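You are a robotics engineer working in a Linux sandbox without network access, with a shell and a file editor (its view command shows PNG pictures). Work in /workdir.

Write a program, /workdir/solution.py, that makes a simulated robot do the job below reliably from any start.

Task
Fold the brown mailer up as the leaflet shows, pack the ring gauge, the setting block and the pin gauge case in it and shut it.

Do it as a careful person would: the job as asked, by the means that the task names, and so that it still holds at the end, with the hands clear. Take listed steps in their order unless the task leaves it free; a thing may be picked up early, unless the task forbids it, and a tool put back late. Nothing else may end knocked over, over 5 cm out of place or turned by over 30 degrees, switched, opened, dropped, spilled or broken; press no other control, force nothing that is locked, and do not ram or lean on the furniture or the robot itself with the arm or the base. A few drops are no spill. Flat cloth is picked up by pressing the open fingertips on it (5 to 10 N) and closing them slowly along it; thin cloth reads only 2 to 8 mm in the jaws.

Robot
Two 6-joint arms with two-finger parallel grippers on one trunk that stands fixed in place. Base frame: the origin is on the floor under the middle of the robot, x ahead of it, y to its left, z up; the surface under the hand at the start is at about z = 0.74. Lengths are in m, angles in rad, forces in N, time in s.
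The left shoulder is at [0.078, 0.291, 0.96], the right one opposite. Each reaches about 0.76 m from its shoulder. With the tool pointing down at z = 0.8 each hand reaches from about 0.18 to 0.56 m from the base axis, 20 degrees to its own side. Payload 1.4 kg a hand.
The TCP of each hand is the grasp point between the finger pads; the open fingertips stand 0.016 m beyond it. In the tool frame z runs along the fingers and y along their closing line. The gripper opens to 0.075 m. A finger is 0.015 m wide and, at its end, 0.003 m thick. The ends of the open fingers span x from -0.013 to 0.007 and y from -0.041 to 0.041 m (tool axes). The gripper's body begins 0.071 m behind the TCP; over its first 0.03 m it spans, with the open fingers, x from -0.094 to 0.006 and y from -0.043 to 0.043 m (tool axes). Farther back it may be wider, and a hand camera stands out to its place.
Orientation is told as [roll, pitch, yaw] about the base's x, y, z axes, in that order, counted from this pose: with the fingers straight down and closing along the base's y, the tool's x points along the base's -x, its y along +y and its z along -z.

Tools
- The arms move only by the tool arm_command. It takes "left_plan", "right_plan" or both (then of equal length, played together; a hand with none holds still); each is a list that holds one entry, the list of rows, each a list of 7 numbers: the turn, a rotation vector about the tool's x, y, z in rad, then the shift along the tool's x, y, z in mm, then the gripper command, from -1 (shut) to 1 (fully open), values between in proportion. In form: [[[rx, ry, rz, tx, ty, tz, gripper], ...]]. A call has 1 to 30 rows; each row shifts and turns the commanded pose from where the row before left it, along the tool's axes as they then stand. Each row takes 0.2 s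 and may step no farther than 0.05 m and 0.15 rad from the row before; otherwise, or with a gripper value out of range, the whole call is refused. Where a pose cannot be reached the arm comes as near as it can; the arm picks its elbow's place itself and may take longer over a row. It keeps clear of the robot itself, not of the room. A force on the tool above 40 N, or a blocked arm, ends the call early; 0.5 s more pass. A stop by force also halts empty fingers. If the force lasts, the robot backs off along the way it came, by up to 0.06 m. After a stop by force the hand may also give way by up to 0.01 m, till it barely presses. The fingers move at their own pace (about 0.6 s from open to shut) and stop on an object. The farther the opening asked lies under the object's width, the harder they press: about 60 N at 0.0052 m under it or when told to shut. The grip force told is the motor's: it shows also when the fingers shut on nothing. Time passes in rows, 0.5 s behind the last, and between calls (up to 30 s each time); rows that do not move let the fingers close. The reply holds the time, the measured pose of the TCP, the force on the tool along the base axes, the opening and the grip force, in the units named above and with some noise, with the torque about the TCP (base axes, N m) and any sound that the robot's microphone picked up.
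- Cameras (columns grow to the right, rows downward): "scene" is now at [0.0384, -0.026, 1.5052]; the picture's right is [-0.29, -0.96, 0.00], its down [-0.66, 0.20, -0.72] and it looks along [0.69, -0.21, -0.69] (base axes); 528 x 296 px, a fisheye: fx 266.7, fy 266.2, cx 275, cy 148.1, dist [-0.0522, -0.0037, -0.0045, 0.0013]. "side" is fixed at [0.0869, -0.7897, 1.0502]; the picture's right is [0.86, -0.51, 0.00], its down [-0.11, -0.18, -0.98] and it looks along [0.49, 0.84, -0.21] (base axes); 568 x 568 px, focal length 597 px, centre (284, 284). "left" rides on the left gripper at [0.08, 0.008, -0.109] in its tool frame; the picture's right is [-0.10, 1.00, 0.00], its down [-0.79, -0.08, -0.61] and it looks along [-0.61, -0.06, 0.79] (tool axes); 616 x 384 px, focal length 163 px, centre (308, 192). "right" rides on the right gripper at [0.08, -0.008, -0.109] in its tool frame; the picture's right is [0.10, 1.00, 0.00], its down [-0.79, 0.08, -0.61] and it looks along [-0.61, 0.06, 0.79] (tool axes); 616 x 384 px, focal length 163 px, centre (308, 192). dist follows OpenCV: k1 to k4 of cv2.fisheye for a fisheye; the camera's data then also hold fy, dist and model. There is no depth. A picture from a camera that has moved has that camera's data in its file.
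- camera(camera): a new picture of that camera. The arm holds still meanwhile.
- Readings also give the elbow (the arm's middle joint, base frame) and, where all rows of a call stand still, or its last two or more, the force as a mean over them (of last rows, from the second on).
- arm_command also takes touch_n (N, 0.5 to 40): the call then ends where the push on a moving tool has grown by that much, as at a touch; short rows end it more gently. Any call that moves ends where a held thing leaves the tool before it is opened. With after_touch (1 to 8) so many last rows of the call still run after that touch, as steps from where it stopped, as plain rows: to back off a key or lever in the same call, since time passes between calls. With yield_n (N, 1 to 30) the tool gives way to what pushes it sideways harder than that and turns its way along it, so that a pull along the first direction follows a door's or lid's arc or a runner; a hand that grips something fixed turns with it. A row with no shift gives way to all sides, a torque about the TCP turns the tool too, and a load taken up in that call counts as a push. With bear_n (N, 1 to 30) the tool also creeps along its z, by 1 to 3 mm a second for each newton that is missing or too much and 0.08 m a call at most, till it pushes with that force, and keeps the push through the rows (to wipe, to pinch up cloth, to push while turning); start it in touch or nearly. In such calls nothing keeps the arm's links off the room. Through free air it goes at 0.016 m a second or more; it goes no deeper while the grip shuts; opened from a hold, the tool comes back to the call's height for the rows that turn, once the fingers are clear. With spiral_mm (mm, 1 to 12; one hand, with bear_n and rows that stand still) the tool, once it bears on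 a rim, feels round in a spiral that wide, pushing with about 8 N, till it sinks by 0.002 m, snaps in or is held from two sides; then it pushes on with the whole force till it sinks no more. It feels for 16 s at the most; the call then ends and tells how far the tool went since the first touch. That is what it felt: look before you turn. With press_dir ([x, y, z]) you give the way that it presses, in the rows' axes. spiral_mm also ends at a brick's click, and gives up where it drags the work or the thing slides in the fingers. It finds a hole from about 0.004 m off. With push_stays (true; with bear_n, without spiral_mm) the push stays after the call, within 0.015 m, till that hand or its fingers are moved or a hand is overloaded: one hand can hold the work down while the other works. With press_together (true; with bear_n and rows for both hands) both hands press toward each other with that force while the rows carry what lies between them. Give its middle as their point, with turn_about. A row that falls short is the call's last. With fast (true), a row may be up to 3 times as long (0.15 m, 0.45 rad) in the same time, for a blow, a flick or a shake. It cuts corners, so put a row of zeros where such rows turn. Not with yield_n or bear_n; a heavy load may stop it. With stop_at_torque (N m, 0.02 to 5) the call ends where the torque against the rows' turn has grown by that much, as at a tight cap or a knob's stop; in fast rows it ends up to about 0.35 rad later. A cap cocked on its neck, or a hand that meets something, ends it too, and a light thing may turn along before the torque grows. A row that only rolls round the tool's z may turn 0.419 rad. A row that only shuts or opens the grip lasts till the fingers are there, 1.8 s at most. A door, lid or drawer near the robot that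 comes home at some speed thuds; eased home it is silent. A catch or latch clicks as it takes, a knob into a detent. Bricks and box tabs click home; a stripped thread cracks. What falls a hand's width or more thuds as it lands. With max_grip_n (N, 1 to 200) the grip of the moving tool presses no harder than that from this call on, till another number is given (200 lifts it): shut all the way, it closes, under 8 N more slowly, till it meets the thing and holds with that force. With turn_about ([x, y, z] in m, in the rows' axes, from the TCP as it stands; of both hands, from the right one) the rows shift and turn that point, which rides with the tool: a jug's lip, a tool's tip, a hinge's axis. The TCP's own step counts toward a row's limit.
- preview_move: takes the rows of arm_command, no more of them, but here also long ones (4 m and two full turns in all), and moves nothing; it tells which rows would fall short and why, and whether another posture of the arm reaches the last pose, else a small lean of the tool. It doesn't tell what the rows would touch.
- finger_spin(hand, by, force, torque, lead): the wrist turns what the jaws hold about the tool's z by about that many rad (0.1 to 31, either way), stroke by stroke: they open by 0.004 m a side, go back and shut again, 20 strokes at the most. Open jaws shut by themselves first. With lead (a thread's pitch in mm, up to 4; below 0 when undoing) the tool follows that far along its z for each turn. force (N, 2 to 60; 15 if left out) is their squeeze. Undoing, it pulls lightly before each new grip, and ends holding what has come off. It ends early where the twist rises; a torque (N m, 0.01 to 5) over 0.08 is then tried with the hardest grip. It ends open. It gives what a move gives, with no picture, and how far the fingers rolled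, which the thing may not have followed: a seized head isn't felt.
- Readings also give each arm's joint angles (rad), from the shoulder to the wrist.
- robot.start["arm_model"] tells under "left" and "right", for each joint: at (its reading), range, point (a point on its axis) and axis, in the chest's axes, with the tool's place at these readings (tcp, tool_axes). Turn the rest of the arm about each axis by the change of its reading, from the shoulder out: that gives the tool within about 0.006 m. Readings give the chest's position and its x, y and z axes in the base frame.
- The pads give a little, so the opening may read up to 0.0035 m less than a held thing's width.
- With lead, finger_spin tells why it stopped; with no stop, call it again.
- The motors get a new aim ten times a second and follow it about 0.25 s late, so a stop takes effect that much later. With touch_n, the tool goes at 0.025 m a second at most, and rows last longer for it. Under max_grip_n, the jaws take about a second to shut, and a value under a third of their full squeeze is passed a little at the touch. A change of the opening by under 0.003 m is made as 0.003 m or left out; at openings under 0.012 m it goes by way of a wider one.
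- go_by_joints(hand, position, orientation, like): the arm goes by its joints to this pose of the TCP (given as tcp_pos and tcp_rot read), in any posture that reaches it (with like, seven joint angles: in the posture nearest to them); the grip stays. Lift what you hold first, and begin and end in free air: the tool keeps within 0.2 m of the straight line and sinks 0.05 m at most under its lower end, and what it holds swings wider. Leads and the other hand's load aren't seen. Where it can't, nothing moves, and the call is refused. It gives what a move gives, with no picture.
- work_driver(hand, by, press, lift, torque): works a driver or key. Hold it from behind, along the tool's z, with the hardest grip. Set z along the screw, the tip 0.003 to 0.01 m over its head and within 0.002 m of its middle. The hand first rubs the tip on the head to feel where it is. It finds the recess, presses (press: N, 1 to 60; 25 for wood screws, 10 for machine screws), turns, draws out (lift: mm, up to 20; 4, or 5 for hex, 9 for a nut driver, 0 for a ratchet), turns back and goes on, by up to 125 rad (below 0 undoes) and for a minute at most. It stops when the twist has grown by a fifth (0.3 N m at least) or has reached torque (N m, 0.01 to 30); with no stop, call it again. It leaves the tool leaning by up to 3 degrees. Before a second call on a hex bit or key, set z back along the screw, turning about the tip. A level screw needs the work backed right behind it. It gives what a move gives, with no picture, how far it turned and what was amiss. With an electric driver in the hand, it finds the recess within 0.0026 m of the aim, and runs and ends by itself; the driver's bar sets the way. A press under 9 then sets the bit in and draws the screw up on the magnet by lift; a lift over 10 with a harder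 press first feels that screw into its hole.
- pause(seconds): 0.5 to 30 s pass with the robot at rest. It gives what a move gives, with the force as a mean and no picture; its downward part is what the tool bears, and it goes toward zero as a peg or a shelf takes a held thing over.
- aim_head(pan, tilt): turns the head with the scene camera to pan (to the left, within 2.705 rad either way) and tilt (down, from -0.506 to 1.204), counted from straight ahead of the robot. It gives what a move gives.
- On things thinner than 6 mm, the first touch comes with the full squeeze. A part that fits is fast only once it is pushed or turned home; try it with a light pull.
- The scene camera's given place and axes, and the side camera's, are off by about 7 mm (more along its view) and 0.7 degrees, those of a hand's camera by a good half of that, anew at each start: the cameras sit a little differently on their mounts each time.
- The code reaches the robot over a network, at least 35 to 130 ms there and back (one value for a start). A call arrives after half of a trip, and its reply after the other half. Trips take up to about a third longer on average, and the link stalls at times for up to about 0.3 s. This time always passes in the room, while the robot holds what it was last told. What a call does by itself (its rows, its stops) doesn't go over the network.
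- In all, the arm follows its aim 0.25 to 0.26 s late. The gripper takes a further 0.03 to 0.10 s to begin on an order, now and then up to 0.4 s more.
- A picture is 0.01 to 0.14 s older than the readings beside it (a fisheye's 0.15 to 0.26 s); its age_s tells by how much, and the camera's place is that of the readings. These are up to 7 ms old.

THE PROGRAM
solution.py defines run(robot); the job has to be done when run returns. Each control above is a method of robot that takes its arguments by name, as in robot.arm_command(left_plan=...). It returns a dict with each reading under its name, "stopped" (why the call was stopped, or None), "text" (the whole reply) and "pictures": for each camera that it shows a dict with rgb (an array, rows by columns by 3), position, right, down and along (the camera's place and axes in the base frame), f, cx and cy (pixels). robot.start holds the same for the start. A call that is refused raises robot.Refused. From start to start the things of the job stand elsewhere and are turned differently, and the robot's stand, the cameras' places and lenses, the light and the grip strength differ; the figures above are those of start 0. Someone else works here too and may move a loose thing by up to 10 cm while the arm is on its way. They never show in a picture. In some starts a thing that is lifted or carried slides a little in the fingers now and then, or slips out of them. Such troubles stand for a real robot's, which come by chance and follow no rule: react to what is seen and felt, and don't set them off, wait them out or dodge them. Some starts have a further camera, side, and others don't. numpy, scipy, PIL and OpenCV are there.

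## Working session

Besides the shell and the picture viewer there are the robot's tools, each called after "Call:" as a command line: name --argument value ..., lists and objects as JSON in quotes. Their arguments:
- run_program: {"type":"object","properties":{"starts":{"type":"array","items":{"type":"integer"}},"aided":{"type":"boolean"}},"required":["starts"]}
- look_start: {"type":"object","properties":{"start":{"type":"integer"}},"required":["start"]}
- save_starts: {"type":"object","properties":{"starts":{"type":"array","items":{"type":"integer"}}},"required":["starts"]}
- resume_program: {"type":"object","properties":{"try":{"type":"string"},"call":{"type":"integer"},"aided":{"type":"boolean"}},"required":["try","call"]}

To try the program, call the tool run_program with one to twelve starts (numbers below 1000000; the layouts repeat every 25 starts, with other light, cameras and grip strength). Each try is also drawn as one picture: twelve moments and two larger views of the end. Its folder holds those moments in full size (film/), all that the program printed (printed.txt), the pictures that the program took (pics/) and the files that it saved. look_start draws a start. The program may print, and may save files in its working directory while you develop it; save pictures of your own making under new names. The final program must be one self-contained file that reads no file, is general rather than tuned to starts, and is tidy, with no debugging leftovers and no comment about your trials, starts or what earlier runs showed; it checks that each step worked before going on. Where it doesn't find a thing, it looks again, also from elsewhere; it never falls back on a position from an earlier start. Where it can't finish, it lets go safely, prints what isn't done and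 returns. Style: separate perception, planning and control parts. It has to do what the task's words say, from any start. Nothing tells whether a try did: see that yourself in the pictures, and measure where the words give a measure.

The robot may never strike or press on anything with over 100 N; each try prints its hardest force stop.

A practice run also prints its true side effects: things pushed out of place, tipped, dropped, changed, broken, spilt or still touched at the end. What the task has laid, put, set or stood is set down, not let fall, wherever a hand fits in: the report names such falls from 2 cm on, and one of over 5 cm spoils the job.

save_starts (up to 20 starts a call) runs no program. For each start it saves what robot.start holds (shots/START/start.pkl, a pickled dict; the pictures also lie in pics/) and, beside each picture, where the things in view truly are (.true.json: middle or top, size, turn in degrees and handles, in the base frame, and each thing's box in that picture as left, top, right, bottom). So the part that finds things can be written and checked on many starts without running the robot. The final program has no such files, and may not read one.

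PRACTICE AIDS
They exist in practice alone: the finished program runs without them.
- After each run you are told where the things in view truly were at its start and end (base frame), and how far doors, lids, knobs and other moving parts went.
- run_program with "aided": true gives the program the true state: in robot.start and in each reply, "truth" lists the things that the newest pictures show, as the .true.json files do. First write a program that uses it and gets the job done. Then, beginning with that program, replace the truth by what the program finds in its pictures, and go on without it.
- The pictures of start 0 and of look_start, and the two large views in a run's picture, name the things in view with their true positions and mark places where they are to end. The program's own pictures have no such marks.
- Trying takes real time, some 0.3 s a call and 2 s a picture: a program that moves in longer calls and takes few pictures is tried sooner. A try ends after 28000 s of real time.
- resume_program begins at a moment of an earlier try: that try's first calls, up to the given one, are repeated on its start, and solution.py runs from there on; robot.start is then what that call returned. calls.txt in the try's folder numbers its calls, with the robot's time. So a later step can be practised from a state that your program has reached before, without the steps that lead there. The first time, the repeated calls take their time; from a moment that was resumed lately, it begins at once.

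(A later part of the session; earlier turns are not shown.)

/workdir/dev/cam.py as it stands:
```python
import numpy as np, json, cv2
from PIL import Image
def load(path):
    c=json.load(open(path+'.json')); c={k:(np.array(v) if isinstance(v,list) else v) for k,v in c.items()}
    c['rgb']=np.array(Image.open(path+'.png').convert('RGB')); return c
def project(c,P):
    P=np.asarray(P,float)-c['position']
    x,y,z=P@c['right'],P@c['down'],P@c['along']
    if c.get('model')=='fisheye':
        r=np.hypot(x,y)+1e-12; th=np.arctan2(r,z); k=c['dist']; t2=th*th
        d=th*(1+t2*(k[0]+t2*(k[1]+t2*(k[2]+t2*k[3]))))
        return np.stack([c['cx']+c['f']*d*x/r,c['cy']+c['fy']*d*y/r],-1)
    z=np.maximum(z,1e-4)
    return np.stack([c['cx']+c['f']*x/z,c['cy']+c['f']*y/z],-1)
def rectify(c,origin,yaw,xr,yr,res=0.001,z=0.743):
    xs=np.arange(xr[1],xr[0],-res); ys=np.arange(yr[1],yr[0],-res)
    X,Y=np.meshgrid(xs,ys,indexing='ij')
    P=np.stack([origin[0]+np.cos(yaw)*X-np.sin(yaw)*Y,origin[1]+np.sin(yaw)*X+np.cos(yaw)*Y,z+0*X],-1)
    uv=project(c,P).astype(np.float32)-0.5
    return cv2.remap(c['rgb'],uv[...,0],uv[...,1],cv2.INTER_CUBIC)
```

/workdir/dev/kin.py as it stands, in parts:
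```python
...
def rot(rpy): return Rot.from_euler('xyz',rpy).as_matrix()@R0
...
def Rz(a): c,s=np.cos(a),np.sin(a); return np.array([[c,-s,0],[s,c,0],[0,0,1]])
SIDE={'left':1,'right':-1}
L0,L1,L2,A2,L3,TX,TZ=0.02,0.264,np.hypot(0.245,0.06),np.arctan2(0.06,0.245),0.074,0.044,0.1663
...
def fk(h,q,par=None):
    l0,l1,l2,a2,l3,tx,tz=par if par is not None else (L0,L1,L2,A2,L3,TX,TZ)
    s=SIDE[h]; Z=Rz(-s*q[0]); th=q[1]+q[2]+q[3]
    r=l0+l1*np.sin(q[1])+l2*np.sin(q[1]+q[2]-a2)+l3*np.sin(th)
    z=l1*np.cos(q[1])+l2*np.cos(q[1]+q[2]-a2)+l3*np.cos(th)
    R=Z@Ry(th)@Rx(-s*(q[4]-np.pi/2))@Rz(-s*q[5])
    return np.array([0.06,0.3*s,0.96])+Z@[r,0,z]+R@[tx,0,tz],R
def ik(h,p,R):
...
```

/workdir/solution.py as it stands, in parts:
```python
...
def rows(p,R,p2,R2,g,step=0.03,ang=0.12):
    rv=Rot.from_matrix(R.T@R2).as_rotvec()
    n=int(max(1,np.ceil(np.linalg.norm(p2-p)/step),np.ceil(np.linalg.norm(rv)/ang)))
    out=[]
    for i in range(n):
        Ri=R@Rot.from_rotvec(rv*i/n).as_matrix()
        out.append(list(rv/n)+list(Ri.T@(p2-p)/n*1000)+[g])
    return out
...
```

```bash
cd /workdir/dev; cat > ctl0.py <<'EOF'
import pickle, time
class Ctl:
    def __init__(s,robot):
        s.robot=robot; s.last=robot.start; s.log=[]
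        s.cmd={h:s.read(h) for h in SIDE}; s.grip={h:2*s.last[h+'_width']/0.075-1 for h in SIDE}
        s.grip={h:(1 if g>0.97 else -1 if g<-0.85 else g) for h,g in s.grip.items()}
    def read(s,h): return np.array(s.last[h+'_tcp_pos']),rot(s.last[h+'_tcp_rot'])
    def q(s,h): return np.delete(s.last[h+'_joint angles'],2)
    def path(s,h,way,step,ang):
        p,R=s.cmd[h]; g=s.grip[h]; out=[]
        for w in way:
            p2,R2=np.array(w[0],float),w[1]; g=w[2] if len(w)>2 else g
            rv=Rot.from_matrix(R.T@R2).as_rotvec()
            n=int(max(1,np.ceil(np.linalg.norm(p2-p)/step),np.ceil(np.linalg.norm(rv)/ang)))
            for i in range(1,n+1): out.append((p+(p2-p)*i/n,R@Rot.from_rotvec(rv*i/n).as_matrix(),g))
            p,R=p2,R2
        return out
    def move(s,step=0.04,ang=0.14,verbose=True,opts={},**ways):
        paths={h:s.path(h,w,step,ang) for h,w in ways.items()}
        n=max(map(len,paths.values()))
        for h in paths: paths[h]+=[paths[h][-1]]*(n-len(paths[h]))
        for i in range(0,n,30):
            plan={}
            for h,pa in paths.items():
                p,R=s.cmd[h]; rows=[]
                for p2,R2,g in pa[i:i+30]:
                    rows.append([float(v) for v in [*Rot.from_matrix(R.T@R2).as_rotvec(),*(R.T@(p2-p)*1000),g]]); p,R=p2,R2
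                s.cmd[h]=(p,R); s.grip[h]=g; plan[h+'_plan']=[rows]
            r=s.last=s.robot.arm_command(**plan,**opts)
            s.log.append(dict(kind='move',cmd=dict(s.cmd),reply={k:v for k,v in r.items() if k!='pictures'}))
            odd=[l for l in r['text'].split('\n') if not l.startswith(('time','left_','right_','chest','head pan','left joints','right joints'))]
            if verbose:
                for h in paths:
                    p,R=s.read(h); print('%.1f'%r['time'],h,'cmd',s.cmd[h][0].round(4),'err',((p-s.cmd[h][0])*1000).round(1),np.degrees(Rot.from_matrix(R@s.cmd[h][1].T).as_rotvec()).round(1),'F',r[h+'_wrist_force'],'w',r[h+'_width'],r[h+'_grip_force'])
            if odd or r['stopped']: print('   !!',r['stopped'],odd)
            if r['stopped'] or any('out of reach' in l for l in odd):
                for h in paths: s.cmd[h]=s.read(h)
                break
        return r
    def look(s,cam,tag=''):
        r=s.robot.camera(camera=cam); pic=r['pictures'][cam]
        s.log.append(dict(kind='pic',cam=cam,tag=tag,pic=pic,cmd=dict(s.cmd),truth=r.get('truth'),reply={k:v for k,v in s.last.items() if k!='pictures'}))
        return pic,r.get('truth')
    def save(s): pickle.dump(s.log,open('log.pkl','wb'))
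EOF
cat > exp_cal.py <<'EOF'
def run(robot):
    c=Ctl(robot); rng=np.random.default_rng(1)
    T={t['name']:t for t in (robot.start['truth']['things'] if isinstance(robot.start['truth'],dict) else robot.start['truth'])}
    ctr=np.array(T['brown mailer']['centre'])
    park={h:(np.array([0.3,0.42*SIDE[h],0.97]),rot([0,0,0])) for h in SIDE}
    c.move(left=[park['left']],right=[park['right']])
    robot.aim_head(pan=0,tilt=1.1); c.look('scene')
    for h in SIDE:
        s=SIDE[h]
        for k in range(24):
            while True:
                p=ctr+[rng.uniform(-0.1,0.15),s*rng.uniform(-0.05,0.25),rng.uniform(0.05,0.17)]
                R=rot([rng.uniform(-0.7,0.7),rng.uniform(-0.6,0.5),0])@Rz(rng.uniform(-1.2,1.9)*s)
                camp=p+R@[0.08,0,-0.109]; d=ctr+[0.05,0,0]-camp; d/=np.linalg.norm(d)
                if d@(R@[-0.3,0,0.95])<0.75: continue
                pa=c.path(h,[(p,R)],0.04,0.14)
                if all(ik(h,a,b)[1]>0.1 and min((a+b@v)[0] for v in [[0.1,0,-0.11],[-0.094,0,-0.08],[0,0.05,-0.08],[0,-0.05,-0.08]])>0.2 and min((a+b@v)[2] for v in [[0.1,0,-0.11],[-0.094,0.04,-0.07],[-0.094,-0.04,-0.07],[0,0.04,0.016],[0,-0.04,0.016]])>0.775 for a,b,_ in pa): break
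            c.move(**{h:[(p,R),(p,R)]}); c.look(h)
        c.move(**{h:[park[h]]})
    c.save()
EOF
cat kin.py ctl0.py exp_cal.py > ../solution.py
```

```text
(no output)
```

Call:
run_program --starts '[2,3]' --aided true

```text
start 2: the program ran to its end; ended at 137 s after 101 calls; force stops 0; side effects: none; picture: runs/005_start2/film.png
truly, at the start (base frame, m): brown mailer middle [0.389, 0.031, 0.741], turned -88.0 degrees; ring gauge middle [0.727, 0.368, 0.748], turned -105.0 degrees; brown mailer inside top [0.393, 0.031, 0.743], turned -88.0 degrees; setting block middle [0.535, 0.274, 0.748], turned 149.0 degrees; pin gauge case middle [0.511, -0.377, 0.748], turned -105.0 degrees; brown mailer right front ear middle [0.297, -0.1, 0.741], turned to -0.0 degrees (shut 90.0, open 0.0); brown mailer front wall middle [0.292, 0.027, 0.741], turned to 0.0 degrees (shut 90.0, open 0.0); brown mailer right outer wall middle [0.394, -0.109, 0.741], turned to -0.0 degrees (shut 90.0, open 0.0); brown mailer right wall top middle [0.396, -0.149, 0.741], turned to 0.0 degrees (shut 90.0, open 0.0); brown mailer right inner wall middle [0.397, -0.188, 0.741], turned to 0.0 degrees (shut 90.0, open 0.0); brown mailer right back ear middle [0.491, -0.093, 0.741], turned to 0.0 degrees (shut 90.0, open 0.0); brown mailer left front ear middle [0.288, 0.155, 0.741], turned to -0.0 degrees (shut 90.0, open 0.0); brown mailer back wall middle [0.488, 0.034, 0.741], turned to -0.0 degrees (shut 90.0, open 0.0); brown mailer left inner wall middle [0.382, 0.25, 0.741], turned to 0.0 degrees (shut 90.0, open 0.0); brown mailer left outer wall middle [0.385, 0.171, 0.741], turned to 0.0 degrees (shut 90.0, open 0.0); brown mailer left wall top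 middle [0.383, 0.211, 0.741], turned to 0.0 degrees (shut 90.0, open 0.0)
truly, at the end (base frame, m): brown mailer middle [0.389, 0.031, 0.741], turned -88.0 degrees; ring gauge middle [0.727, 0.368, 0.748], turned -105.0 degrees; brown mailer inside top [0.393, 0.031, 0.743], turned -88.0 degrees; setting block middle [0.535, 0.274, 0.748], turned 149.0 degrees; pin gauge case middle [0.511, -0.377, 0.748], turned -105.0 degrees; brown mailer left inner wall middle [0.382, 0.25, 0.741], turned to 0.0 degrees (shut 90.0, open 0.0); brown mailer left wall top middle [0.383, 0.211, 0.741], turned to 0.0 degrees (shut 90.0, open 0.0); brown mailer right inner wall middle [0.397, -0.188, 0.741], turned to 0.0 degrees (shut 90.0, open 0.0); brown mailer left outer wall middle [0.385, 0.171, 0.741], turned to 0.0 degrees (shut 90.0, open 0.0); brown mailer left front ear middle [0.288, 0.155, 0.741], turned to -0.0 degrees (shut 90.0, open 0.0); brown mailer right wall top middle [0.396, -0.149, 0.741], turned to 0.0 degrees (shut 90.0, open 0.0); brown mailer left back ear middle [0.482, 0.162, 0.741], turned to 0.0 degrees (shut 90.0, open 0.0); brown mailer right front ear middle [0.297, -0.1, 0.741], turned to -0.0 degrees (shut 90.0, open 0.0); brown mailer right outer wall middle [0.394, -0.109, 0.741], turned to -0.0 degrees (shut 90.0, open 0.0); brown mailer right back ear middle [0.491, -0.093, 0.741], turned to 0.0 degrees (shut 90.0, open 0.0); brown mailer left lid wing middle [0.58, 0.157, 0.741], turned to 0.0 degrees (shut 90.0, open 0.0)
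truly, parts that move: brown mailer right front ear turns from 90 (shut) to 0 (open) degrees: -0 at the start, -0 to -0 on the way, -0 at the end; brown mailer front wall turns from 90 (shut) to 0 (open) degrees: 0 at the start, 0 to 0 on the way, 0 at the end; brown mailer right outer wall turns from 90 (shut) to 0 (open) degrees: -0 at the start, -0 to -0 on the way, -0 at the end; brown mailer right wall top turns from 90 (shut) to 0 (open) degrees: 0 at the start, 0 to 0 on the way, 0 at the end; brown mailer right inner wall turns from 90 (shut) to 0 (open) degrees: 0 at the start, 0 to 0 on the way, 0 at the end; brown mailer right back ear turns from 90 (shut) to 0 (open) degrees: 0 at the start, 0 to 0 on the way, 0 at the end; brown mailer left front ear turns from 90 (shut) to 0 (open) degrees: -0 at the start, -0 to -0 on the way, -0 at the end; brown mailer back wall turns from 90 (shut) to 0 (open) degrees: -0 at the start, -0 to -0 on the way, -0 at the end
.043  0.8878] err [-2.7 -1.5  4.7] [-0.7 -0.4  0.1] F [-2.5, -2.0, 0.3] w 0.075 0.1
78.1 right cmd [0.3382 0.008  0.8503] err [3.9 2.9 6.1] [ 1.5 -0.8  0.2] F [-0.8, -0.4, 1.8] w 0.075 0.1
80.3 right cmd [ 0.3423 -0.1526  0.8243] err [-1.6 -1.6 -3.2] [-0.5  0.9  0. ] F [2.6, -0.9, -1.5] w 0.075 0.1
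82.6 right cmd [ 0.3326 -0.0646  0.8362] err [-0.3  0.1  2. ] [ 0.6 -0.4  0.1] F [-1.2, -0.9, 0.3] w 0.075 0.1
86.5 right cmd [ 0.3292 -0.0516  0.8437] err [-1.2 -1.2 -3.9] [-0.3  0.9 -0.6] F [1.5, 1.4, -0.4] w 0.075 0.0
89.0 right cmd [ 0.34   -0.025   0.8562] err [-0.1 -1.3  2.4] [ 0.7  0.4 -0.4] F [1.1, 1.3, 0.7] w 0.075 0.1
91.5 right cmd [ 0.4618 -0.1689  0.8339] err [ 0.2 -1.5  3.5] [-0.4 -0.7 -0. ] F [-3.7, -0.3, 0.1] w 0.075 0.0
96.1 right cmd [ 0.3383 -0.0622  0.8373] err [-2.5 -2.5 -6.5] [-0.3  0.6  0.3] F [0.0, -0.8, -2.0] w 0.075 0.2
98.2 right cmd [ 0.4082 -0.1108  0.8371] err [0.8 0.  2.2] [-0.2 -0.7 -0.3] F [0.0, 0.8, 0.7] w 0.075 0.0
100.9 right cmd [0.3119 0.018  0.91  ] err [ 1.7 -2.8  0.8] [ 0.  -1.1  0.4] F [-1.6, -1.7, -0.7] w 0.075 0.0
104.4 right cmd [ 0.4594 -0.051   0.841 ] err [-1.9  0.8 -5.8] [-0.6  0.8 -0.1] F [2.3, 2.0, 0.3] w 0.075 0.0
106.4 right cmd [ 0.3542 -0.0364  0.855 ] err [0.8 0.8 3. ] [0.8 0.2 0.2] F [-0.2, -2.0, -0.7] w 0.075 0.1
108.9 right cmd [ 0.315  -0.0371  0.8075] err [-1.8 -2.4 -4.7] [-1.4  0.7  0.6] F [2.1, 2.8, -1.4] w 0.075 0.1
110.8 right cmd [ 0.468  -0.086   0.8418] err [ 3.5 -0.   5.6] [-0.7 -1.3  0.1] F [-1.4, 0.0, -0.2] w 0.075 0.1
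113.1 right cmd [ 0.3306 -0.1937  0.8099] err [-0.2  2.7 -0.8] [ 0.3  0.9 -0.1] F [2.9, 1.6, -2.0] w 0.075 0.1
115.7 right cmd [ 0.361  -0.2079  0.8227] err [ 1.7 -0.1  3.2] [ 0.4 -0.5 -0.6] F [-0.4, 0.2, 0.4] w 0.075 0.1
118.0 right cmd [0.294  0.0315 0.8283] err [-0.8 -1.2  1.8] [0.4 0.5 0.4] F [-0.8, -1.2, -0.1] w 0.075 0.1
122.7 right cmd [ 0.3409 -0.0875  0.8843] err [-1.6 -0.2 -4.3] [-1.1  0.9  0.9] F [1.5, -0.1, -0.1] w 0.075 0.1
124.6 right cmd [ 0.31   -0.0128  0.8216] err [-1.4 -0.6 -3.4] [-0.4  1.   0.4] F [1.7, 1.5, -0.8] w 0.075 0.1
129.1 right cmd [ 0.5109 -0.139   0.84  ] err [-1.2  3.7  4.5] [ 0.6 -0.2  0.1] F [-2.8, -0.9, -0.3] w 0.075 0.0
131.7 right cmd [ 0.3235 -0.0463  0.8552] err [ 3.5 -1.6 -5.3] [-0.8 -0.2  0.5] F [4.3, 2.6, -0.8] w 0.075 0.1
134.4 right cmd [ 0.3924 -0.125   0.8305] err [ 0.3 -1.3  0.3] [-0.8  0.2  1. ] F [2.3, 1.0, 0.2] w 0.075 0.1
136.9 right cmd [ 0.3  -0.42  0.97] err [ 1.3  1.4 -5.1] [ 0.6  0.5 -0.4] F [0.1, -0.2, -1.4] w 0.075 0.1

start 3: the program ran to its end; ended at 143 s after 101 calls; force stops 0; side effects: none; picture: runs/005_start3/film.png
truly, at the start (base frame, m): brown mailer middle [0.349, -0.005, 0.741], turned -98.0 degrees; ring gauge middle [0.485, 0.338, 0.748], turned -25.0 degrees; brown mailer inside top [0.353, -0.005, 0.743], turned -98.0 degrees; setting block middle [0.506, 0.159, 0.748], turned 115.0 degrees; pin gauge case middle [0.476, -0.406, 0.748], turned 40.0 degrees; brown mailer left front ear middle [0.271, 0.136, 0.741], turned to -0.0 degrees (shut 90.0, open 0.0); brown mailer left outer wall middle [0.369, 0.134, 0.741], turned to 0.0 degrees (shut 90.0, open 0.0); brown mailer left wall top middle [0.375, 0.173, 0.741], turned to 0.0 degrees (shut 90.0, open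 0.0); brown mailer left inner wall middle [0.38, 0.212, 0.741], turned to 0.0 degrees (shut 90.0, open 0.0); brown mailer right front ear middle [0.235, -0.117, 0.741], turned to -0.0 degrees (shut 90.0, open 0.0); brown mailer front wall middle [0.252, 0.01, 0.741], turned to 0.0 degrees (shut 90.0, open 0.0); brown mailer right outer wall middle [0.329, -0.143, 0.741], turned to -0.0 degrees (shut 90.0, open 0.0); brown mailer right wall top middle [0.323, -0.182, 0.741], turned to 0.0 degrees (shut 90.0, open 0.0); brown mailer left back ear middle [0.463, 0.108, 0.741], turned to 0.0 degrees (shut 90.0, open 0.0); brown mailer right inner wall middle [0.317, -0.221, 0.741], turned to 0.0 degrees (shut 90.0, open 0.0); brown mailer right back ear middle [0.426, -0.145, 0.741], turned to 0.0 degrees (shut 90.0, open 0.0)
truly, at the end (base frame, m): brown mailer middle [0.349, -0.005, 0.741], turned -98.0 degrees; ring gauge middle [0.485, 0.338, 0.748], turned -25.0 degrees; brown mailer inside top [0.353, -0.005, 0.743], turned -98.0 degrees; setting block middle [0.569, 0.209, 0.748], turned 116.0 degrees; pin gauge case middle [0.476, -0.406, 0.748], turned 40.0 degrees; brown mailer right inner wall middle [0.317, -0.221, 0.741], turned to 0.0 degrees (shut 90.0, open 0.0); brown mailer left inner wall middle [0.38, 0.212, 0.741], turned to 0.0 degrees (shut 90.0, open 0.0); brown mailer right wall top middle [0.323, -0.182, 0.741], turned to 0.0 degrees (shut 90.0, open 0.0); brown mailer left wall top middle [0.375, 0.173, 0.741], turned to 0.0 degrees (shut 90.0, open 0.0); brown mailer right outer wall middle [0.329, -0.143, 0.741], turned to -0.0 degrees (shut 90.0, open 0.0); brown mailer left front ear middle [0.271, 0.136, 0.741], turned to -0.0 degrees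 (shut 90.0, open 0.0); brown mailer left outer wall middle [0.369, 0.134, 0.741], turned to 0.0 degrees (shut 90.0, open 0.0); brown mailer right back ear middle [0.426, -0.145, 0.741], turned to 0.0 degrees (shut 90.0, open 0.0); brown mailer right front ear middle [0.235, -0.117, 0.741], turned to -0.0 degrees (shut 90.0, open 0.0); brown mailer right lid wing middle [0.524, -0.151, 0.741], turned to 0.0 degrees (shut 90.0, open 0.0); brown mailer left back ear middle [0.463, 0.108, 0.741], turned to 0.0 degrees (shut 90.0, open 0.0)
truly, parts that move: brown mailer left front ear turns from 90 (shut) to 0 (open) degrees: -0 at the start, -0 to -0 on the way, -0 at the end; brown mailer left outer wall turns from 90 (shut) to 0 (open) degrees: 0 at the start, 0 to 0 on the way, 0 at the end; brown mailer left wall top turns from 90 (shut) to 0 (open) degrees: 0 at the start, 0 to 0 on the way, 0 at the end; brown mailer left inner wall turns from 90 (shut) to 0 (open) degrees: 0 at the start, 0 to 0 on the way, 0 at the end; brown mailer right front ear turns from 90 (shut) to 0 (open) degrees: -0 at the start, -0 to -0 on the way, -0 at the end; brown mailer front wall turns from 90 (shut) to 0 (open) degrees: 0 at the start, 0 to 0 on the way, 0 at the end; brown mailer right outer wall turns from 90 (shut) to 0 (open) degrees: -0 at the start, -0 to -0 on the way, -0 at the end; brown mailer right wall top turns from 90 (shut) to 0 (open) degrees: 0 at the start, 0 to 0 on the way, 0 at the end
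0.8339] err [1.  2.8 3.5] [ 0.4 -0.5 -0.1] F [-1.2, 0.6, 0.4] w 0.075 0.1
85.2 right cmd [ 0.3682 -0.1468  0.8371] err [-0.1 -1.7 -1.3] [ 0.6  1.  -0.1] F [3.0, -1.3, -1.6] w 0.075 0.0
87.8 right cmd [ 0.2719 -0.018   0.91  ] err [ 0.9 -1.6  0.7] [-0.1 -0.9  0.1] F [-1.9, -2.0, -0.3] w 0.075 0.1
91.3 right cmd [ 0.4194 -0.087   0.841 ] err [-2.2 -1.1 -1.2] [-0.5  0.7 -0.2] F [1.8, 0.9, 0.3] w 0.075 0.1
93.9 right cmd [ 0.3672 -0.195   0.8682] err [ 0.9 -0.2  1.1] [-0.3 -0.8  0.8] F [-2.1, -1.0, 0.2] w 0.075 0.0
95.8 right cmd [ 0.275  -0.0731  0.8075] err [-1.5  0.7 -1.6] [-0.1  1.3  0.3] F [1.3, -0.1, -0.7] w 0.075 0.2
97.6 right cmd [ 0.428  -0.122   0.8418] err [-0.7 -1.3  2.9] [-0.8 -0.7 -0. ] F [-3.4, 1.0, 0.3] w 0.075 0.1
100.8 right cmd [ 0.321  -0.2439  0.8227] err [-2.6  2.  -1.6] [ 0.3  1.4 -0.2] F [2.9, 1.4, -1.1] w 0.075 0.1
103.0 right cmd [ 0.4264 -0.172   0.8876] err [1.4 0.4 2.9] [ 1.1 -0.5 -0.1] F [-2.8, -1.6, -1.4] w 0.075 0.0
104.4 right cmd [ 0.4709 -0.175   0.84  ] err [-0.7 -1.  -2.8] [-1.1  0.9 -0.3] F [1.6, 0.8, 0.6] w 0.075 0.0
108.6 right cmd [ 0.3524 -0.161   0.8305] err [-1.8 -0.5 -3.6] [-0.6  1.   0.4] F [2.1, -0.1, -1.0] w 0.075 0.1
113.3 right cmd [ 0.3306 -0.2384  0.9069] err [4.4 0.4 2.5] [-0.2 -0.4 -0.5] F [1.3, 0.4, -0.7] w 0.075 0.0
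117.3 right cmd [0.3785 0.0064 0.854 ] err [ 4.3 -3.1  3.4] [-0.  -1.1 -0.1] F [-2.7, -2.8, -0.1] w 0.075 0.1
119.2 right cmd [ 0.4304 -0.1002  0.8855] err [0.8 3.1 3.8] [ 0.9 -0.3 -0.2] F [-3.9, -2.1, -0.9] w 0.075 0.1
122.4 right cmd [ 0.4655 -0.2294  0.8668] err [0.6 1.6 3.6] [-0.3 -0.6  0.2] F [-4.1, 0.4, 0.3] w 0.075 0.0
124.4 right cmd [ 0.3037 -0.1348  0.8546] err [3.2 3.3 0.4] [ 1.  -0.2  0.1] F [0.0, -0.6, -0.7] w 0.075 0.1
126.8 right cmd [ 0.3679 -0.044   0.8605] err [ 1.6 -2.9  2.8] [0.7 0.4 0.1] F [-4.2, -4.7, -0.7] w 0.075 0.1
129.9 right cmd [ 0.3581 -0.1971  0.8192] err [ 4.6 -0.3  2.2] [-0.7 -1.2 -0. ] F [-0.3, 0.8, 1.0] w 0.075 0.1
133.5 right cmd [ 0.3099 -0.0434  0.9059] err [ 2.3 -0.2  2.3] [ 1.4 -0.3 -0.8] F [-1.5, -1.9, -0.4] w 0.075 0.1
135.2 right cmd [ 0.2822 -0.1     0.834 ] err [-1.8 -0.3 -0.9] [-1.2  0.6 -0.3] F [2.1, 2.2, 0.4] w 0.075 0.1
137.0 right cmd [ 0.3571 -0.2211  0.8913] err [-0.9 -1.2 -1.9] [-0.6  0.7 -0.6] F [-1.5, 0.5, -1.6] w 0.075 0.1
140.2 right cmd [ 0.3567 -0.0386  0.8692] err [-2.3 -5.2  3.2] [-0.5  0.4  0. ] F [-1.8, -0.4, 0.8] w 0.075 0.1
143.0 right cmd [ 0.3  -0.42  0.97] err [ 1.9  2.4 -3.5] [ 0.6  0.5 -0.1] F [3.5, -0.4, -0.1] w 0.075 0.1
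```

```bash
cd /workdir/dev; cat > flatfit.py <<'EOF'
import numpy as np, cv2, pickle
from scipy.spatial.transform import Rotation as Rot
from scipy.ndimage import map_coordinates
from scipy.optimize import least_squares
from cam import *
HALF=np.array([(-134.5,10),(-134.5,100),(-133,101),(-133,135),(-118,160),(-68,160),(-63,156),(-61.5,161),(-61.5,183),(-57,183),(-57,254),(57,254),(57,183),(61.5,183),(61.5,161),(63,156),(68,160),(118,160),(133,135),(133,101),(136,100),(140,120),(155,141),(190,158),(228,158),(250,92),(254,88),(308,88),(318,83),(322,73),(322,0)],float)/1000
def outline(H): return np.vstack([H,H[-2::-1]*[1,-1]])
def samples(poly,ds=0.005,closed=False):
    P=[];N=[]
    for a,b in zip(poly[:-1],poly[1:]):
        L=np.linalg.norm(b-a)
        if L<0.012: continue
        n=int(L/ds); t=(b-a)/L
        for u in (np.arange(n)+0.5)/n:
            if min(u,1-u)*L<0.002: continue
            P.append(a+(b-a)*u);N.append([-t[1],t[0]])
    return np.array(P),np.array(N)
def brown(rgb):
    f=cv2.GaussianBlur(rgb.astype(np.float32),(0,0),0.6)+8
    return np.log(f[...,0]/f[...,1])+0.3*np.log(f[...,1]/f[...,2])
def moved(c,x):
    d=dict(c); R=Rot.from_rotvec(x[3:]).as_matrix()
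    d['position']=c['position']+x[:3]
    for k in ['right','down','along']: d[k]=R@c[k]
    return d
def fit(c,origin,yaw,H=HALF,z=0.7428):
    P,N=samples(outline(H)); Rm=Rot.from_euler('z',yaw).as_matrix()
    P=np.c_[P,0*P[:,0]]@Rm.T+[origin[0],origin[1],z]; N=np.c_[N,0*N[:,0]]@Rm.T
    B=brown(c['rgb']); G=c['rgb'].astype(np.float32).mean(2); x=np.zeros(6); h,w=B.shape
    T=np.cross(N,[0,0,1])
    for rng_ in [25,18,12,8,5,3,3]:
        d=moved(c,x); uv=project(d,P); t=project(d,P+T*1e-3)-uv; t/=np.linalg.norm(t,axis=1)[:,None]+1e-12; n=np.c_[-t[:,1],t[:,0]]
        n*=np.sign(((project(d,P+N*1e-3)-uv)*n).sum(1))[:,None]
        s=np.arange(-rng_-2,rng_+2.01,0.5); S=uv[:,None]+n[:,None]*s[None,:,None]
        co=[S[...,1]-0.5,S[...,0]-0.5]
        v=map_coordinates(B,co,order=1,cval=np.nan); g=map_coordinates(G,co,order=1,cval=0)
        e=np.nan_to_num(v[:,:-6]-v[:,6:]); e[(g[:,6:]<0.5*g[:,:-6])]=0
        k=e.argmax(1); ii=np.arange(len(k)); ok=(e[ii,k]>0.12)&(k>0)&(k<e.shape[1]-1)&((P-d['position'])@d['along']>0.02)
        k=np.clip(k,1,e.shape[1]-2); a,b,cc=e[ii,k-1],e[ii,k],e[ii,k+1]
        off=s[3:-3][k]+0.5*np.clip(0.5*(a-cc)/(a-2*b+cc-1e-9),-1,1)
        Q=(uv+n*off[:,None])[ok]
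        if ok.sum()<20: return None
        r=least_squares(lambda x:np.r_[((project(moved(c,x),P[ok])-Q)*n[ok]).sum(1),x[:3]*30,x[3:]*5],x,loss='cauchy',f_scale=max(0.5,rng_/5),x_scale=[.01]*3+[.03]*3)
        x=r.x
    res=r.fun[:-6]
    return x,ok.sum(),np.median(np.abs(res))
def truepose(things):
    T={t['name'][13:]:t for t in things if t['name'].startswith('brown mailer')}
    ref={'':(0,0),'front wall':(-98,0),'back wall':(98.2,0),'left inner wall':(0,219),'right inner wall':(0,-219),'left outer wall':(0,139.9),'right outer wall':(0,-139.9),'left wall top':(0,180),'right wall top':(0,-180),'left front ear':(-96.7,127.6),'right front ear':(-96.7,-127.6),'left back ear':(96.6,127.7),'right back ear':(96.6,-127.7)}
    A=np.array([ref[k] for k in T if k in ref])/1000;B=np.array([T[k]['centre'][:2] for k in T if k in ref])
    a=A-A.mean(0);b=B-B.mean(0); yaw=np.arctan2((a[:,0]*b[:,1]-a[:,1]*b[:,0]).sum(),(a*b).sum())
    R=np.array([[np.cos(yaw),-np.sin(yaw)],[np.sin(yaw),np.cos(yaw)]])
    return B.mean(0)-R@A.mean(0),yaw
if __name__=='__main__':
    import sys
    acc=[]
    for run in ['005_start2','005_start3']:
        L=pickle.load(open(f'../runs/{run}/log.pkl','rb')); pics=[l for l in L if l['kind']=='pic']
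        th=pics[0]['truth']; o,yaw=truepose(th['things'] if isinstance(th,dict) else th); out=[]
        for l in pics:
            r=fit(l['pic'],o,yaw)
            if r is None: print('none'); continue
            x,n,res=r; out.append((l,x,n,res))
            if len(sys.argv)>1: print(l['cam'],(x[:3]*1000).round(1),np.degrees(x[3:]).round(1),n,round(res,2))
            if l['cam']!='scene' and res<0.6:
                d=moved(l['pic'],x); im=rectify(d,o,yaw,(-0.15,0.34),(-0.27,0.27),0.0005,0.7428)[:980,:1080].astype(np.float32)
                wimg=dict(d); hh,ww=d['rgb'].shape[:2]; U,V=np.meshgrid(np.arange(ww),np.arange(hh)); ray=d['along']+((U-308)/163)[...,None]*d['right']+((V-192)/163)[...,None]*d['down']
                wimg['rgb']=((np.maximum(-ray[...,2],0)**3/(d['position'][2]-0.74)**2)**2*cv2.erode((d['rgb'].mean(2)>75).astype(np.uint8),np.ones((5,5)))).astype(np.float32)
                wt=np.maximum(rectify(wimg,o,yaw,(-0.15,0.34),(-0.27,0.27),0.0005,0.7428)[:980,:1080],0); acc.append((im,wt))
        pickle.dump((o,yaw,out),open(f'fit_{run}.pkl','wb'))
    M=sum(a*w[...,None] for a,w in acc)/(sum(w for a,w in acc)[...,None]+1e-9); np.save('mean.npy',M)
    M=np.ascontiguousarray(M.clip(0,255).astype(np.uint8))
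    for p in outline(HALF): cv2.circle(M,(int(round((0.27-p[1])*2000)),int(round((0.34-p[0])*2000))),2,(255,0,0),-1)
    Image.fromarray(M).save('/tmp/a.png')
EOF
python3 flatfit.py v | awk 'NR%3==1'
```

```text
scene [-0.8 -6.2 19.9] [0.1 0.2 0.1] 343 0.41
left [-0.5 -3.9  2.3] [2.  0.  0.1] 252 0.49
left [ 8.  -1.9 -0.4] [ 2.1  0.1 -1.3] 203 0.39
left [-2.   6.2 -4.3] [ 1.4  0.6 -1.1] 194 0.46
left [ 8.2 11.6  0.7] [ 2.6 -0.5 -0.4] 231 0.36
left [2.4 4.7 0.3] [ 1.8  0.5 -1.4] 296 0.49
left [12.9  0.8  9.1] [ 2.9 -0.9 -0.9] 229 0.28
left [-0.7  6.3 -9.7] [ 2.   0.7 -0.3] 177 0.33
left [7.3 8.9 1.3] [ 2.   0.2 -0.8] 232 0.55
right [-7.3  9.7  0.6] [-1.7 -2.  -0.9] 191 0.43
right [-4.6  3.6 -2.8] [-0.1 -1.9  0. ] 196 0.37
right [0.9 3.9 0.6] [-2.  -2.6  0.4] 303 0.3
right [-6.7 14.1 -2.6] [-1.6 -2.2  0.2] 269 0.54
right [-6.2  7.5 -3. ] [-0.8 -1.9  0.3] 177 0.3
right [-1.7  2.3 -2.1] [-1.9 -2.7  0.8] 190 0.32
right [-5.1 10.8 -1.1] [-1.1 -1.8 -0.4] 211 0.44
right [-7.7  1.5 -7.8] [-0.6 -2.3  0.9] 158 0.47
left [9.2 8.  7.7] [ 2.6  0.4 -0.2] 182 0.28
left [10.3 11.2 11.4] [ 1.5  1.2 -0.4] 225 0.35
left [-1.6  9.8  7.5] [ 1.6  1.6 -0.5] 170 0.29
left [ 3.7 14.8  6.3] [ 2.3  1.3 -0.1] 191 0.41
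left [4.9 6.4 7.1] [ 1.6  1.1 -0.4] 271 0.42
left [ 8.7 15.4  7.9] [ 0.8  0.5 -0.6] 248 0.5
left [ 5.8  6.8 11.9] [ 1.9  2.1 -0.4] 206 0.52
left [ 3.7 12.6  6.2] [ 1.9  0.7 -0.3] 276 0.4
right [-8.3 -4.4  0.5] [ 0.6 -3.   1.7] 190 0.38
right [-7.3  8.2  2.1] [-0.4 -3.2  1.5] 251 0.53
right [-6.6 -1.   1.6] [ 0.3 -2.6  1.8] 199 0.35
right [-6.8 -1.3 -1.4] [ 0.9 -3.6  1.7] 202 0.55
right [-0.8  1.2  9.1] [-2.3 -3.5  0.3] 335 0.31
right [2.3 2.4 1.7] [-1.4 -4.   1.7] 310 0.36
right [-10.4  -1.3  -8.5] [-0.7 -3.9  2.1] 200 0.41
right [1.8 0.9 2.5] [-1.8 -3.4  1.4] 307 0.34
```

View /tmp/a.png

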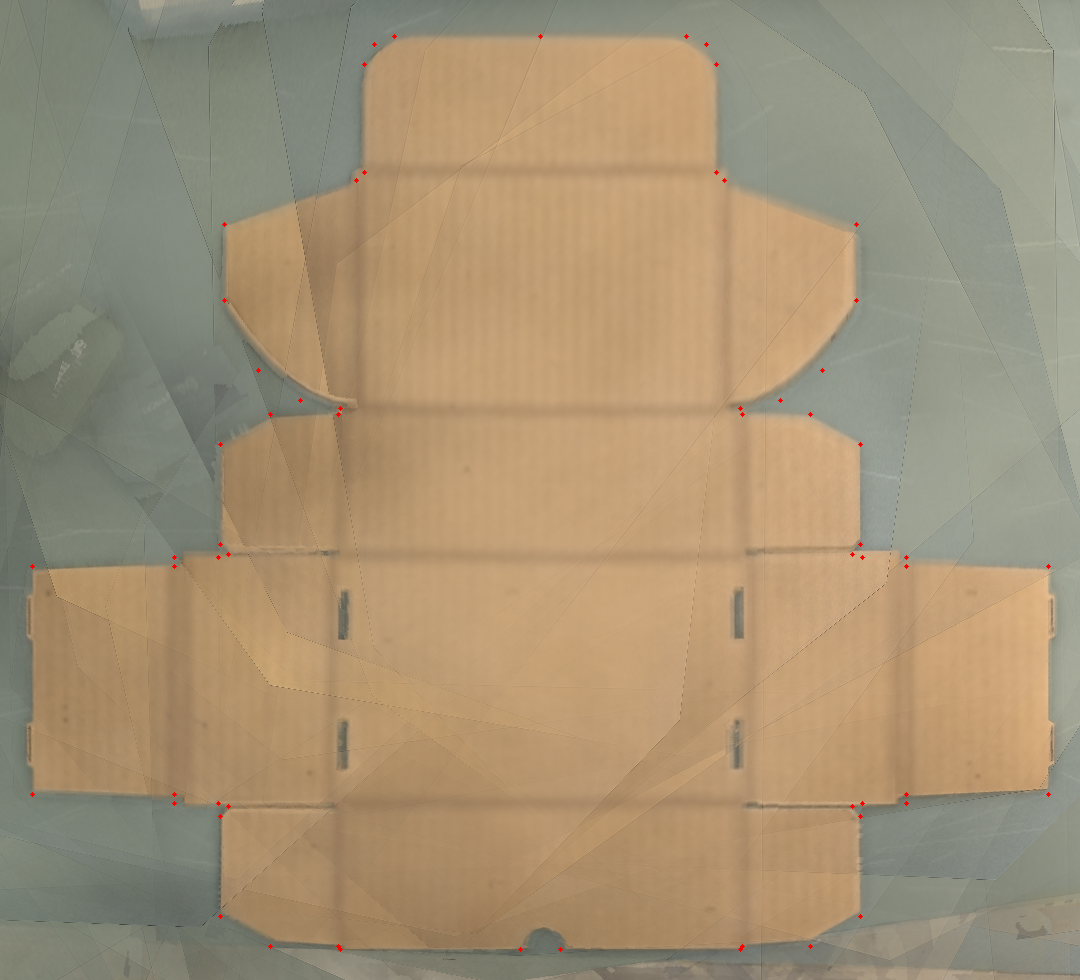

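```bash
cd /workdir/dev; python3 - <<'EOF'
s=open('flatfit.py').read()
i=s.index('HALF=');j=s.index('\n',i)
s=s[:i]+"HALF=np.array([(-134.5,10),(-134.5,100),(-131.5,136),(-117,159.5),(-67,159.5),(-63.5,156),(-63,161),(-63,178),(-59.5,179),(-59.5,183),(-55.5,254),(55.5,254),(59.5,183),(59.5,179),(63,178),(63,161),(63.5,156),(67,159.5),(117,159.5),(131.5,136),(134.5,100),(136.5,100),(140,111),(148,124),(165,142),(189,157.5),(223,157.5),(246,93),(253.5,92),(253.5,88),(303,88),(316,83),(321,70),(321,0)],float)/1000"+s[j:]
s=s.replace("uv[...,0],uv","uv[...,0],uv")
open('flatfit.py','w').write(s)
EOF
python3 flatfit.py; python3 -c "
import numpy as np,cv2
from PIL import Image
from flatfit import *
M=np.load('mean.npy'); G=M.mean(2)
from scipy.signal import find_peaks
p=G[:,420:660].mean(1); p=cv2.GaussianBlur(p[:,None],(0,0),2)[:,0]; print(340-find_peaks(-p,prominence=3)[0]/2)
p=G[650:710].mean(0); p=cv2.GaussianBlur(p[:,None],(0,0),2)[:,0]; print(270-find_peaks(-p,prominence=4)[0]/2)
S=(M[:,1:]+M[:,1:][:,::-1])/2
S=cv2.resize(S[:,:540],None,fx=1.5,fy=1.5).clip(0,255).astype(np.uint8)
for p in HALF: cv2.circle(S,(int(round((0.2695-p[1])*3000)),int(round((0.34-p[0])*3000))),2,(255,0,0),-1)
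Image.fromarray(np.ascontiguousarray(np.rot90(S))).save('/tmp/a.png')
"
```

```text
[ 254.   199.5  134.5   61.5  -61.  -136. ]
[ 256.   184.   102.   -82.5 -104.5 -178.  -256. ]
```

View /tmp/a.png

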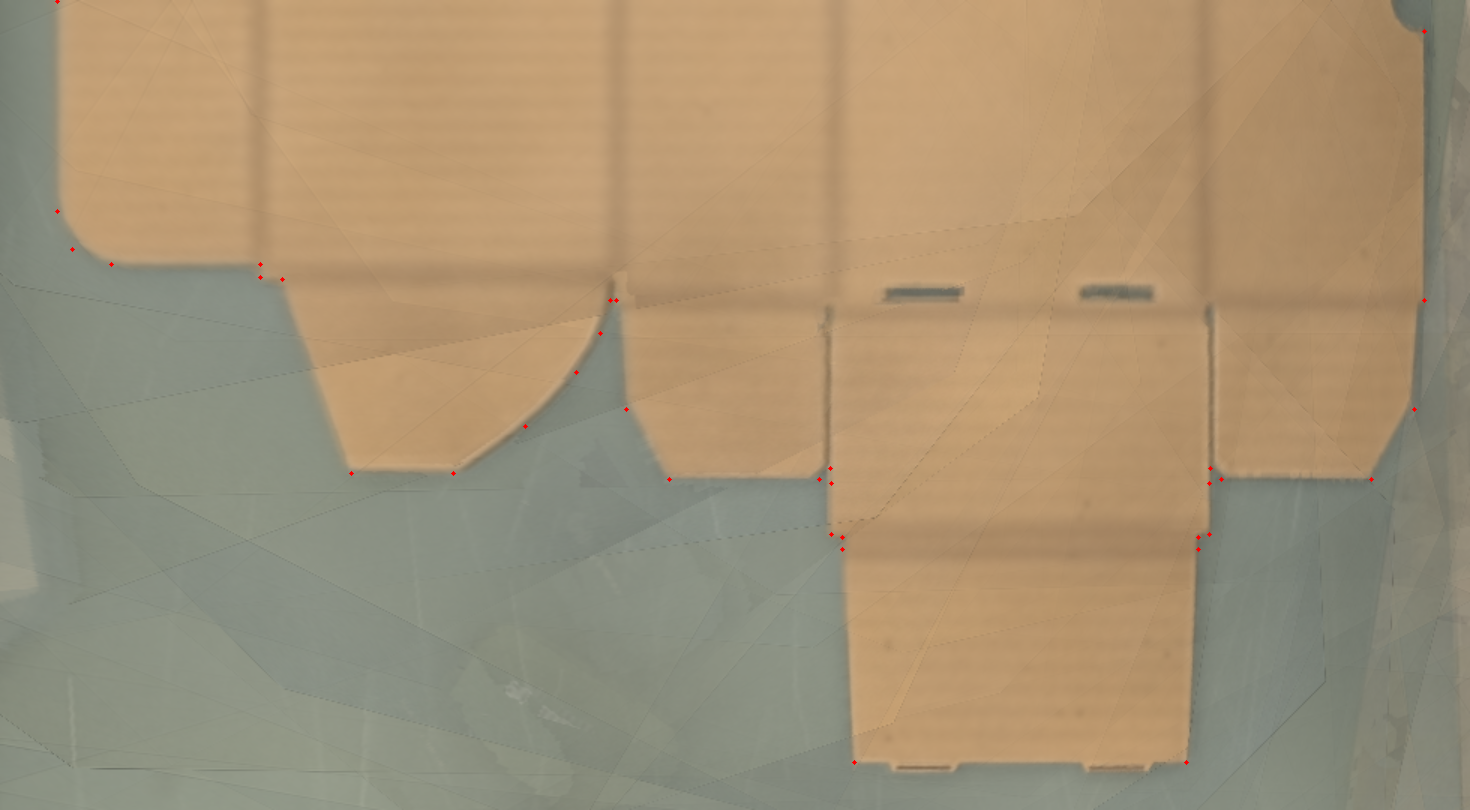

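```bash
cd /workdir/dev; cat > calfit.py <<'EOF'
from flatfit import *
from kin import *
import sys
def campose(c): return c['position'],np.c_[c['right'],c['down'],c['along']]
def gravity(h,q):
    # rough joint torques from point masses
    s=SIDE[h]
    def pts(q):
        p,R=fk(h,q); z1=0.264*np.cos(q[1]); z2=z1+L2*np.cos(q[1]+q[2]-A2); z3=z2+L3*np.cos(q[1]+q[2]+q[3])
        return 9.81*(1.4*z1/2+1.0*(z1+z2)/2+0.47*z2+0.4*z3+0.75*(p+R@[-0.04,0,-0.1])[2])
    return np.array([(pts(q+1e-4*e)-pts(q))/1e-4 for e in np.eye(6)])
for run in sys.argv[1:]:
    o,yaw,out=pickle.load(open(f'fit_{run}.pkl','rb'))
    for h in SIDE:
        D=[]
        for l,x,n,res in out:
            if l['cam']!=h or res>0.5: continue
            r=l['reply']; p,R=np.array(r[h+'_tcp_pos']),rot(r[h+'_tcp_rot']); q=ik(h,p,R)[0]; qc=ik(h,*l['cmd'][h])[0]
            cp,cR=campose(l['pic']); tp,tR=campose(moved(l['pic'],x))
            D.append((q,qc,R.T@(cp-p),R.T@cR,tp,tR,gravity(h,q)))
        mp=np.mean([d[2] for d in D],0); mR=Rot.from_matrix([d[3] for d in D]).mean().as_matrix()
        def resid(x,mode):
            E=[]
            for q,qc,_,_,tp,tR,g in D:
                dq=x[:6].copy()
                if mode>=1: dq-=x[12:18]*g
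                if mode>=2: dq-=x[18:24]*np.tanh((qc-q)/0.003)
                if mode>=3: dq-=x[24:30]*np.tanh(g/0.05)
                p,R=fk(h,q+dq); cp=p+R@(mp+x[6:9]); cR=R@Rot.from_rotvec(x[9:12]).as_matrix()@mR
                # error at fingertip and in angle
                tip=cR.T@(p-cp); E.append(np.r_[(tp+tR@tip-p)*1000,np.degrees(Rot.from_matrix(tR@cR.T).as_rotvec())*3])
            return np.array(E)
        print(run,h,len(D),mp.round(4),'raw',resid(np.zeros(30),0).mean(0).round(1),resid(np.zeros(30),0).std(0).round(1))
        for mode in range(4):
            r=least_squares(lambda x:np.r_[resid(x,mode).ravel(),x[:6]/0.05,x[6:9]/0.004,x[9:12]/0.008,x[12:]/0.05],np.zeros(30),loss='soft_l1',f_scale=1.5)
            x=r.x; print('  ',mode,resid(x,mode).std(0).round(2),'off',np.degrees(x[:6]).round(1),'mnt',(x[6:9]*1000).round(1),np.degrees(x[9:12]).round(1),*[np.degrees(x[12+6*i:18+6*i]).round(2) for i in range(mode)])
        G=np.array([d[6] for d in D]); E=np.array([d[0]-d[1] for d in D]); print('   track mean',np.degrees(E.mean(0)).round(2),'std',np.degrees(E.std(0)).round(2),'max',np.degrees(abs(E).max(0)).round(2),'grav',G.mean(0).round(1),G.std(0).round(1))
EOF
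python3 calfit.py 005_start2 005_start3
```

```text
005_start2 left 23 [ 0.0803  0.0077 -0.109 ] raw [ 4.3  5.5 -2.1  8.   0.8 -2.3] [4.9 4.  4.  2.  1.8 1.7]
   0 [2.62 3.18 1.14 1.81 0.96 0.78] off [ 0.4  1.  -1.6  1.9  2.3 -0.9] mnt [-0.4  5.   1.1] [ 0.3  0.2 -0.1]
   1 [2.09 3.1  1.12 1.82 1.04 0.81] off [ 0.3  0.5 -0.7  2.1  2.3 -0.9] mnt [-0.1  4.7  2.8] [ 0.2  0.2 -0.1] [-0.    0.04 -0.25  1.24 -0.96 -0.41]
   2 [1.65 2.41 1.1  1.82 1.03 1.01] off [ 0.3  0.5 -0.5  2.   2.3 -1. ] mnt [-0.7  4.7  1.8] [ 0.2  0.1 -0.1] [-0.    0.04 -0.24  0.74 -1.25 -0.51] [ 0.37  0.07  0.05  0.16  0.18 -0.11]
   3 [1.56 2.35 1.08 1.84 1.09 1.01] off [ 0.3  0.3 -0.3  1.9  2.3 -1. ] mnt [-0.8  4.7  1.7] [ 0.1  0.1 -0.1] [ 0.    0.04 -0.23  0.56  0.78 -0.03] [ 0.36  0.07  0.05  0.15  0.23 -0.09] [ 0.    0.27 -0.27  0.1  -0.49 -0.41]
   track mean [-0.04 -0.04  0.1   0.01 -0.03  0.02] std [0.26 0.8  0.64 0.65 0.55 0.45] max [0.41 1.29 1.19 1.29 0.84 0.71] grav [ 0.  -9.3 -4.9 -0.2 -0.1  0. ] [0.  2.1 0.4 0.3 0.1 0. ]
005_start2 right 23 [ 0.0805 -0.0078 -0.109 ] raw [-1.7  3.2 -2.6 -2.7 -6.   0.5] [2.  2.4 2.5 2.2 0.9 1.4]
   0 [1.52 2.03 1.23 1.34 1.2  0.55] off [ 1.  -0.5  1.1 -2.1  1.7  0.7] mnt [ 2.7 -0.8  0.4] [0.2 0.1 0. ]
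   1 [1.31 2.08 0.9  1.22 0.88 0.61] off [ 1.  -2.3  1.2 -1.8  1.5  0.6] mnt [ 2.3 -0.7  3.5] [0.4 0.2 0. ] [-0.    0.11  0.    0.88  1.69  1.14]
   2 [0.87 2.14 0.93 1.17 0.89 0.65] off [ 1.  -2.   0.8 -1.9  1.6  0.6] mnt [ 2.3 -0.7  2.9] [0.4 0.2 0. ] [0.   0.09 0.09 0.72 1.44 0.88] [ 0.15 -0.02  0.01  0.1   0.08 -0.07]
   3 [0.88 2.12 0.92 1.18 0.86 0.66] off [ 1.  -1.   0.4 -1.8  1.5  0.7] mnt [ 2.3 -0.7  3.1] [0.4 0.2 0. ] [0.   0.09 0.09 0.47 1.32 0.03] [ 0.15 -0.01  0.01  0.11  0.08 -0.05] [ 0.   -1.    0.38  0.09  0.03  0.58]
   track mean [-0.02 -0.04 -0.06  0.15  0.13 -0.14] std [0.23 0.83 0.6  0.6  0.59 0.39] max [0.36 1.21 1.1  1.29 0.96 0.7 ] grav [ 0.  -9.7 -4.8 -0.1 -0.1  0. ] [0.  1.8 0.5 0.3 0.2 0. ]
005_start3 left 24 [ 0.0802  0.0076 -0.109 ] raw [ 1.3  9.2  4.4  4.6  3.4 -1.5] [5.3 3.9 3.9 2.5 1.1 0.7]
   0 [2.88 3.08 1.46 1.6  0.92 0.63] off [-0.5  0.9 -1.8  2.6  0.5 -1.1] mnt [ 4.1  2.7 -5. ] [ 0.1  0.3 -0. ]
   1 [2.05 3.19 1.12 1.66 0.98 0.67] off [-0.6  1.5 -1.7  2.5  0.6 -1.2] mnt [ 4.9  2.4 -5.3] [ 0.   0.4 -0. ] [-0.   -0.04 -0.09  1.24 -1.5  -0.85]
   2 [1.51 2.76 1.11 1.57 0.99 0.94] off [-0.5  1.7 -1.7  2.2  0.6 -1.2] mnt [ 3.9  2.5 -7. ] [ 0.   0.4 -0. ] [ 0.   -0.06 -0.01  0.9  -1.33 -1.17] [ 0.39  0.05  0.03  0.13  0.03 -0.09]
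   3 [1.42 2.63 1.14 1.47 1.26 0.79] off [-0.5  0.8 -0.7  2.1  0.6 -1.2] mnt [ 3.8  2.4 -7.2] [ 0.   0.4 -0. ] [ 0.   -0.06 -0.05  0.97  1.66 -0.02] [ 0.39  0.06  0.04  0.14  0.01 -0.02] [ 0.    0.85 -0.74 -0.05 -0.59 -0.95]
   track mean [-0.05  0.14 -0.23  0.25  0.05 -0.06] std [0.24 0.92 0.75 0.65 0.5  0.4 ] max [0.47 1.46 1.28 1.18 0.73 0.77] grav [ 0.  -9.3 -5.  -0.2 -0.1  0. ] [0.  2.1 0.4 0.3 0.1 0. ]
005_start3 right 24 [ 0.0804 -0.0078 -0.1091] raw [-0.1  1.4  1.  -1.6 -9.1  5.2] [1.7 2.4 3.  2.5 1.4 1.5]
   0 [1.68 2.14 1.99 1.44 0.83 0.77] off [ 0.9 -1.7  2.5 -3.3  1.4 -1. ] mnt [-1.1 -0.1 -2.4] [ 0.2  0.2 -0. ]
   1 [1.53 2.08 1.   1.42 1.01 0.75] off [ 0.9 -3.7  2.8 -2.7  1.3 -1. ] mnt [-1.1 -0.4 -0.1] [ 0.2  0.2 -0. ] [ 0.    0.17 -0.11  0.97  1.12  0.59]
   2 [1.42 2.11 1.   1.46 0.91 0.54] off [ 0.9 -3.6  2.9 -2.8  1.3 -1. ] mnt [-0.9 -0.3 -0.5] [ 0.2  0.2 -0. ] [ 0.    0.17 -0.11  0.94  0.99  0.8 ] [ 0.13  0.04  0.03  0.02  0.1  -0.11]
   3 [1.37 2.08 0.99 1.48 0.91 0.56] off [ 0.9 -1.8  1.4 -2.7  1.3 -1. ] mnt [-0.9 -0.3 -0.4] [ 0.2  0.2 -0. ] [ 0.    0.17 -0.1   0.64  1.01  0.03] [ 0.13  0.04  0.01  0.02  0.09 -0.12] [ 0.   -1.81  1.38  0.1   0.    0.59]
   track mean [-0.06 -0.11 -0.17  0.16  0.04 -0.01] std [0.33 0.74 0.55 0.74 0.6  0.47] max [0.76 1.26 1.36 1.44 0.95 1.06] grav [ 0.  -8.8 -4.6  0.  -0.1  0. ] [0.  2.1 0.5 0.3 0.2 0. ]
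```

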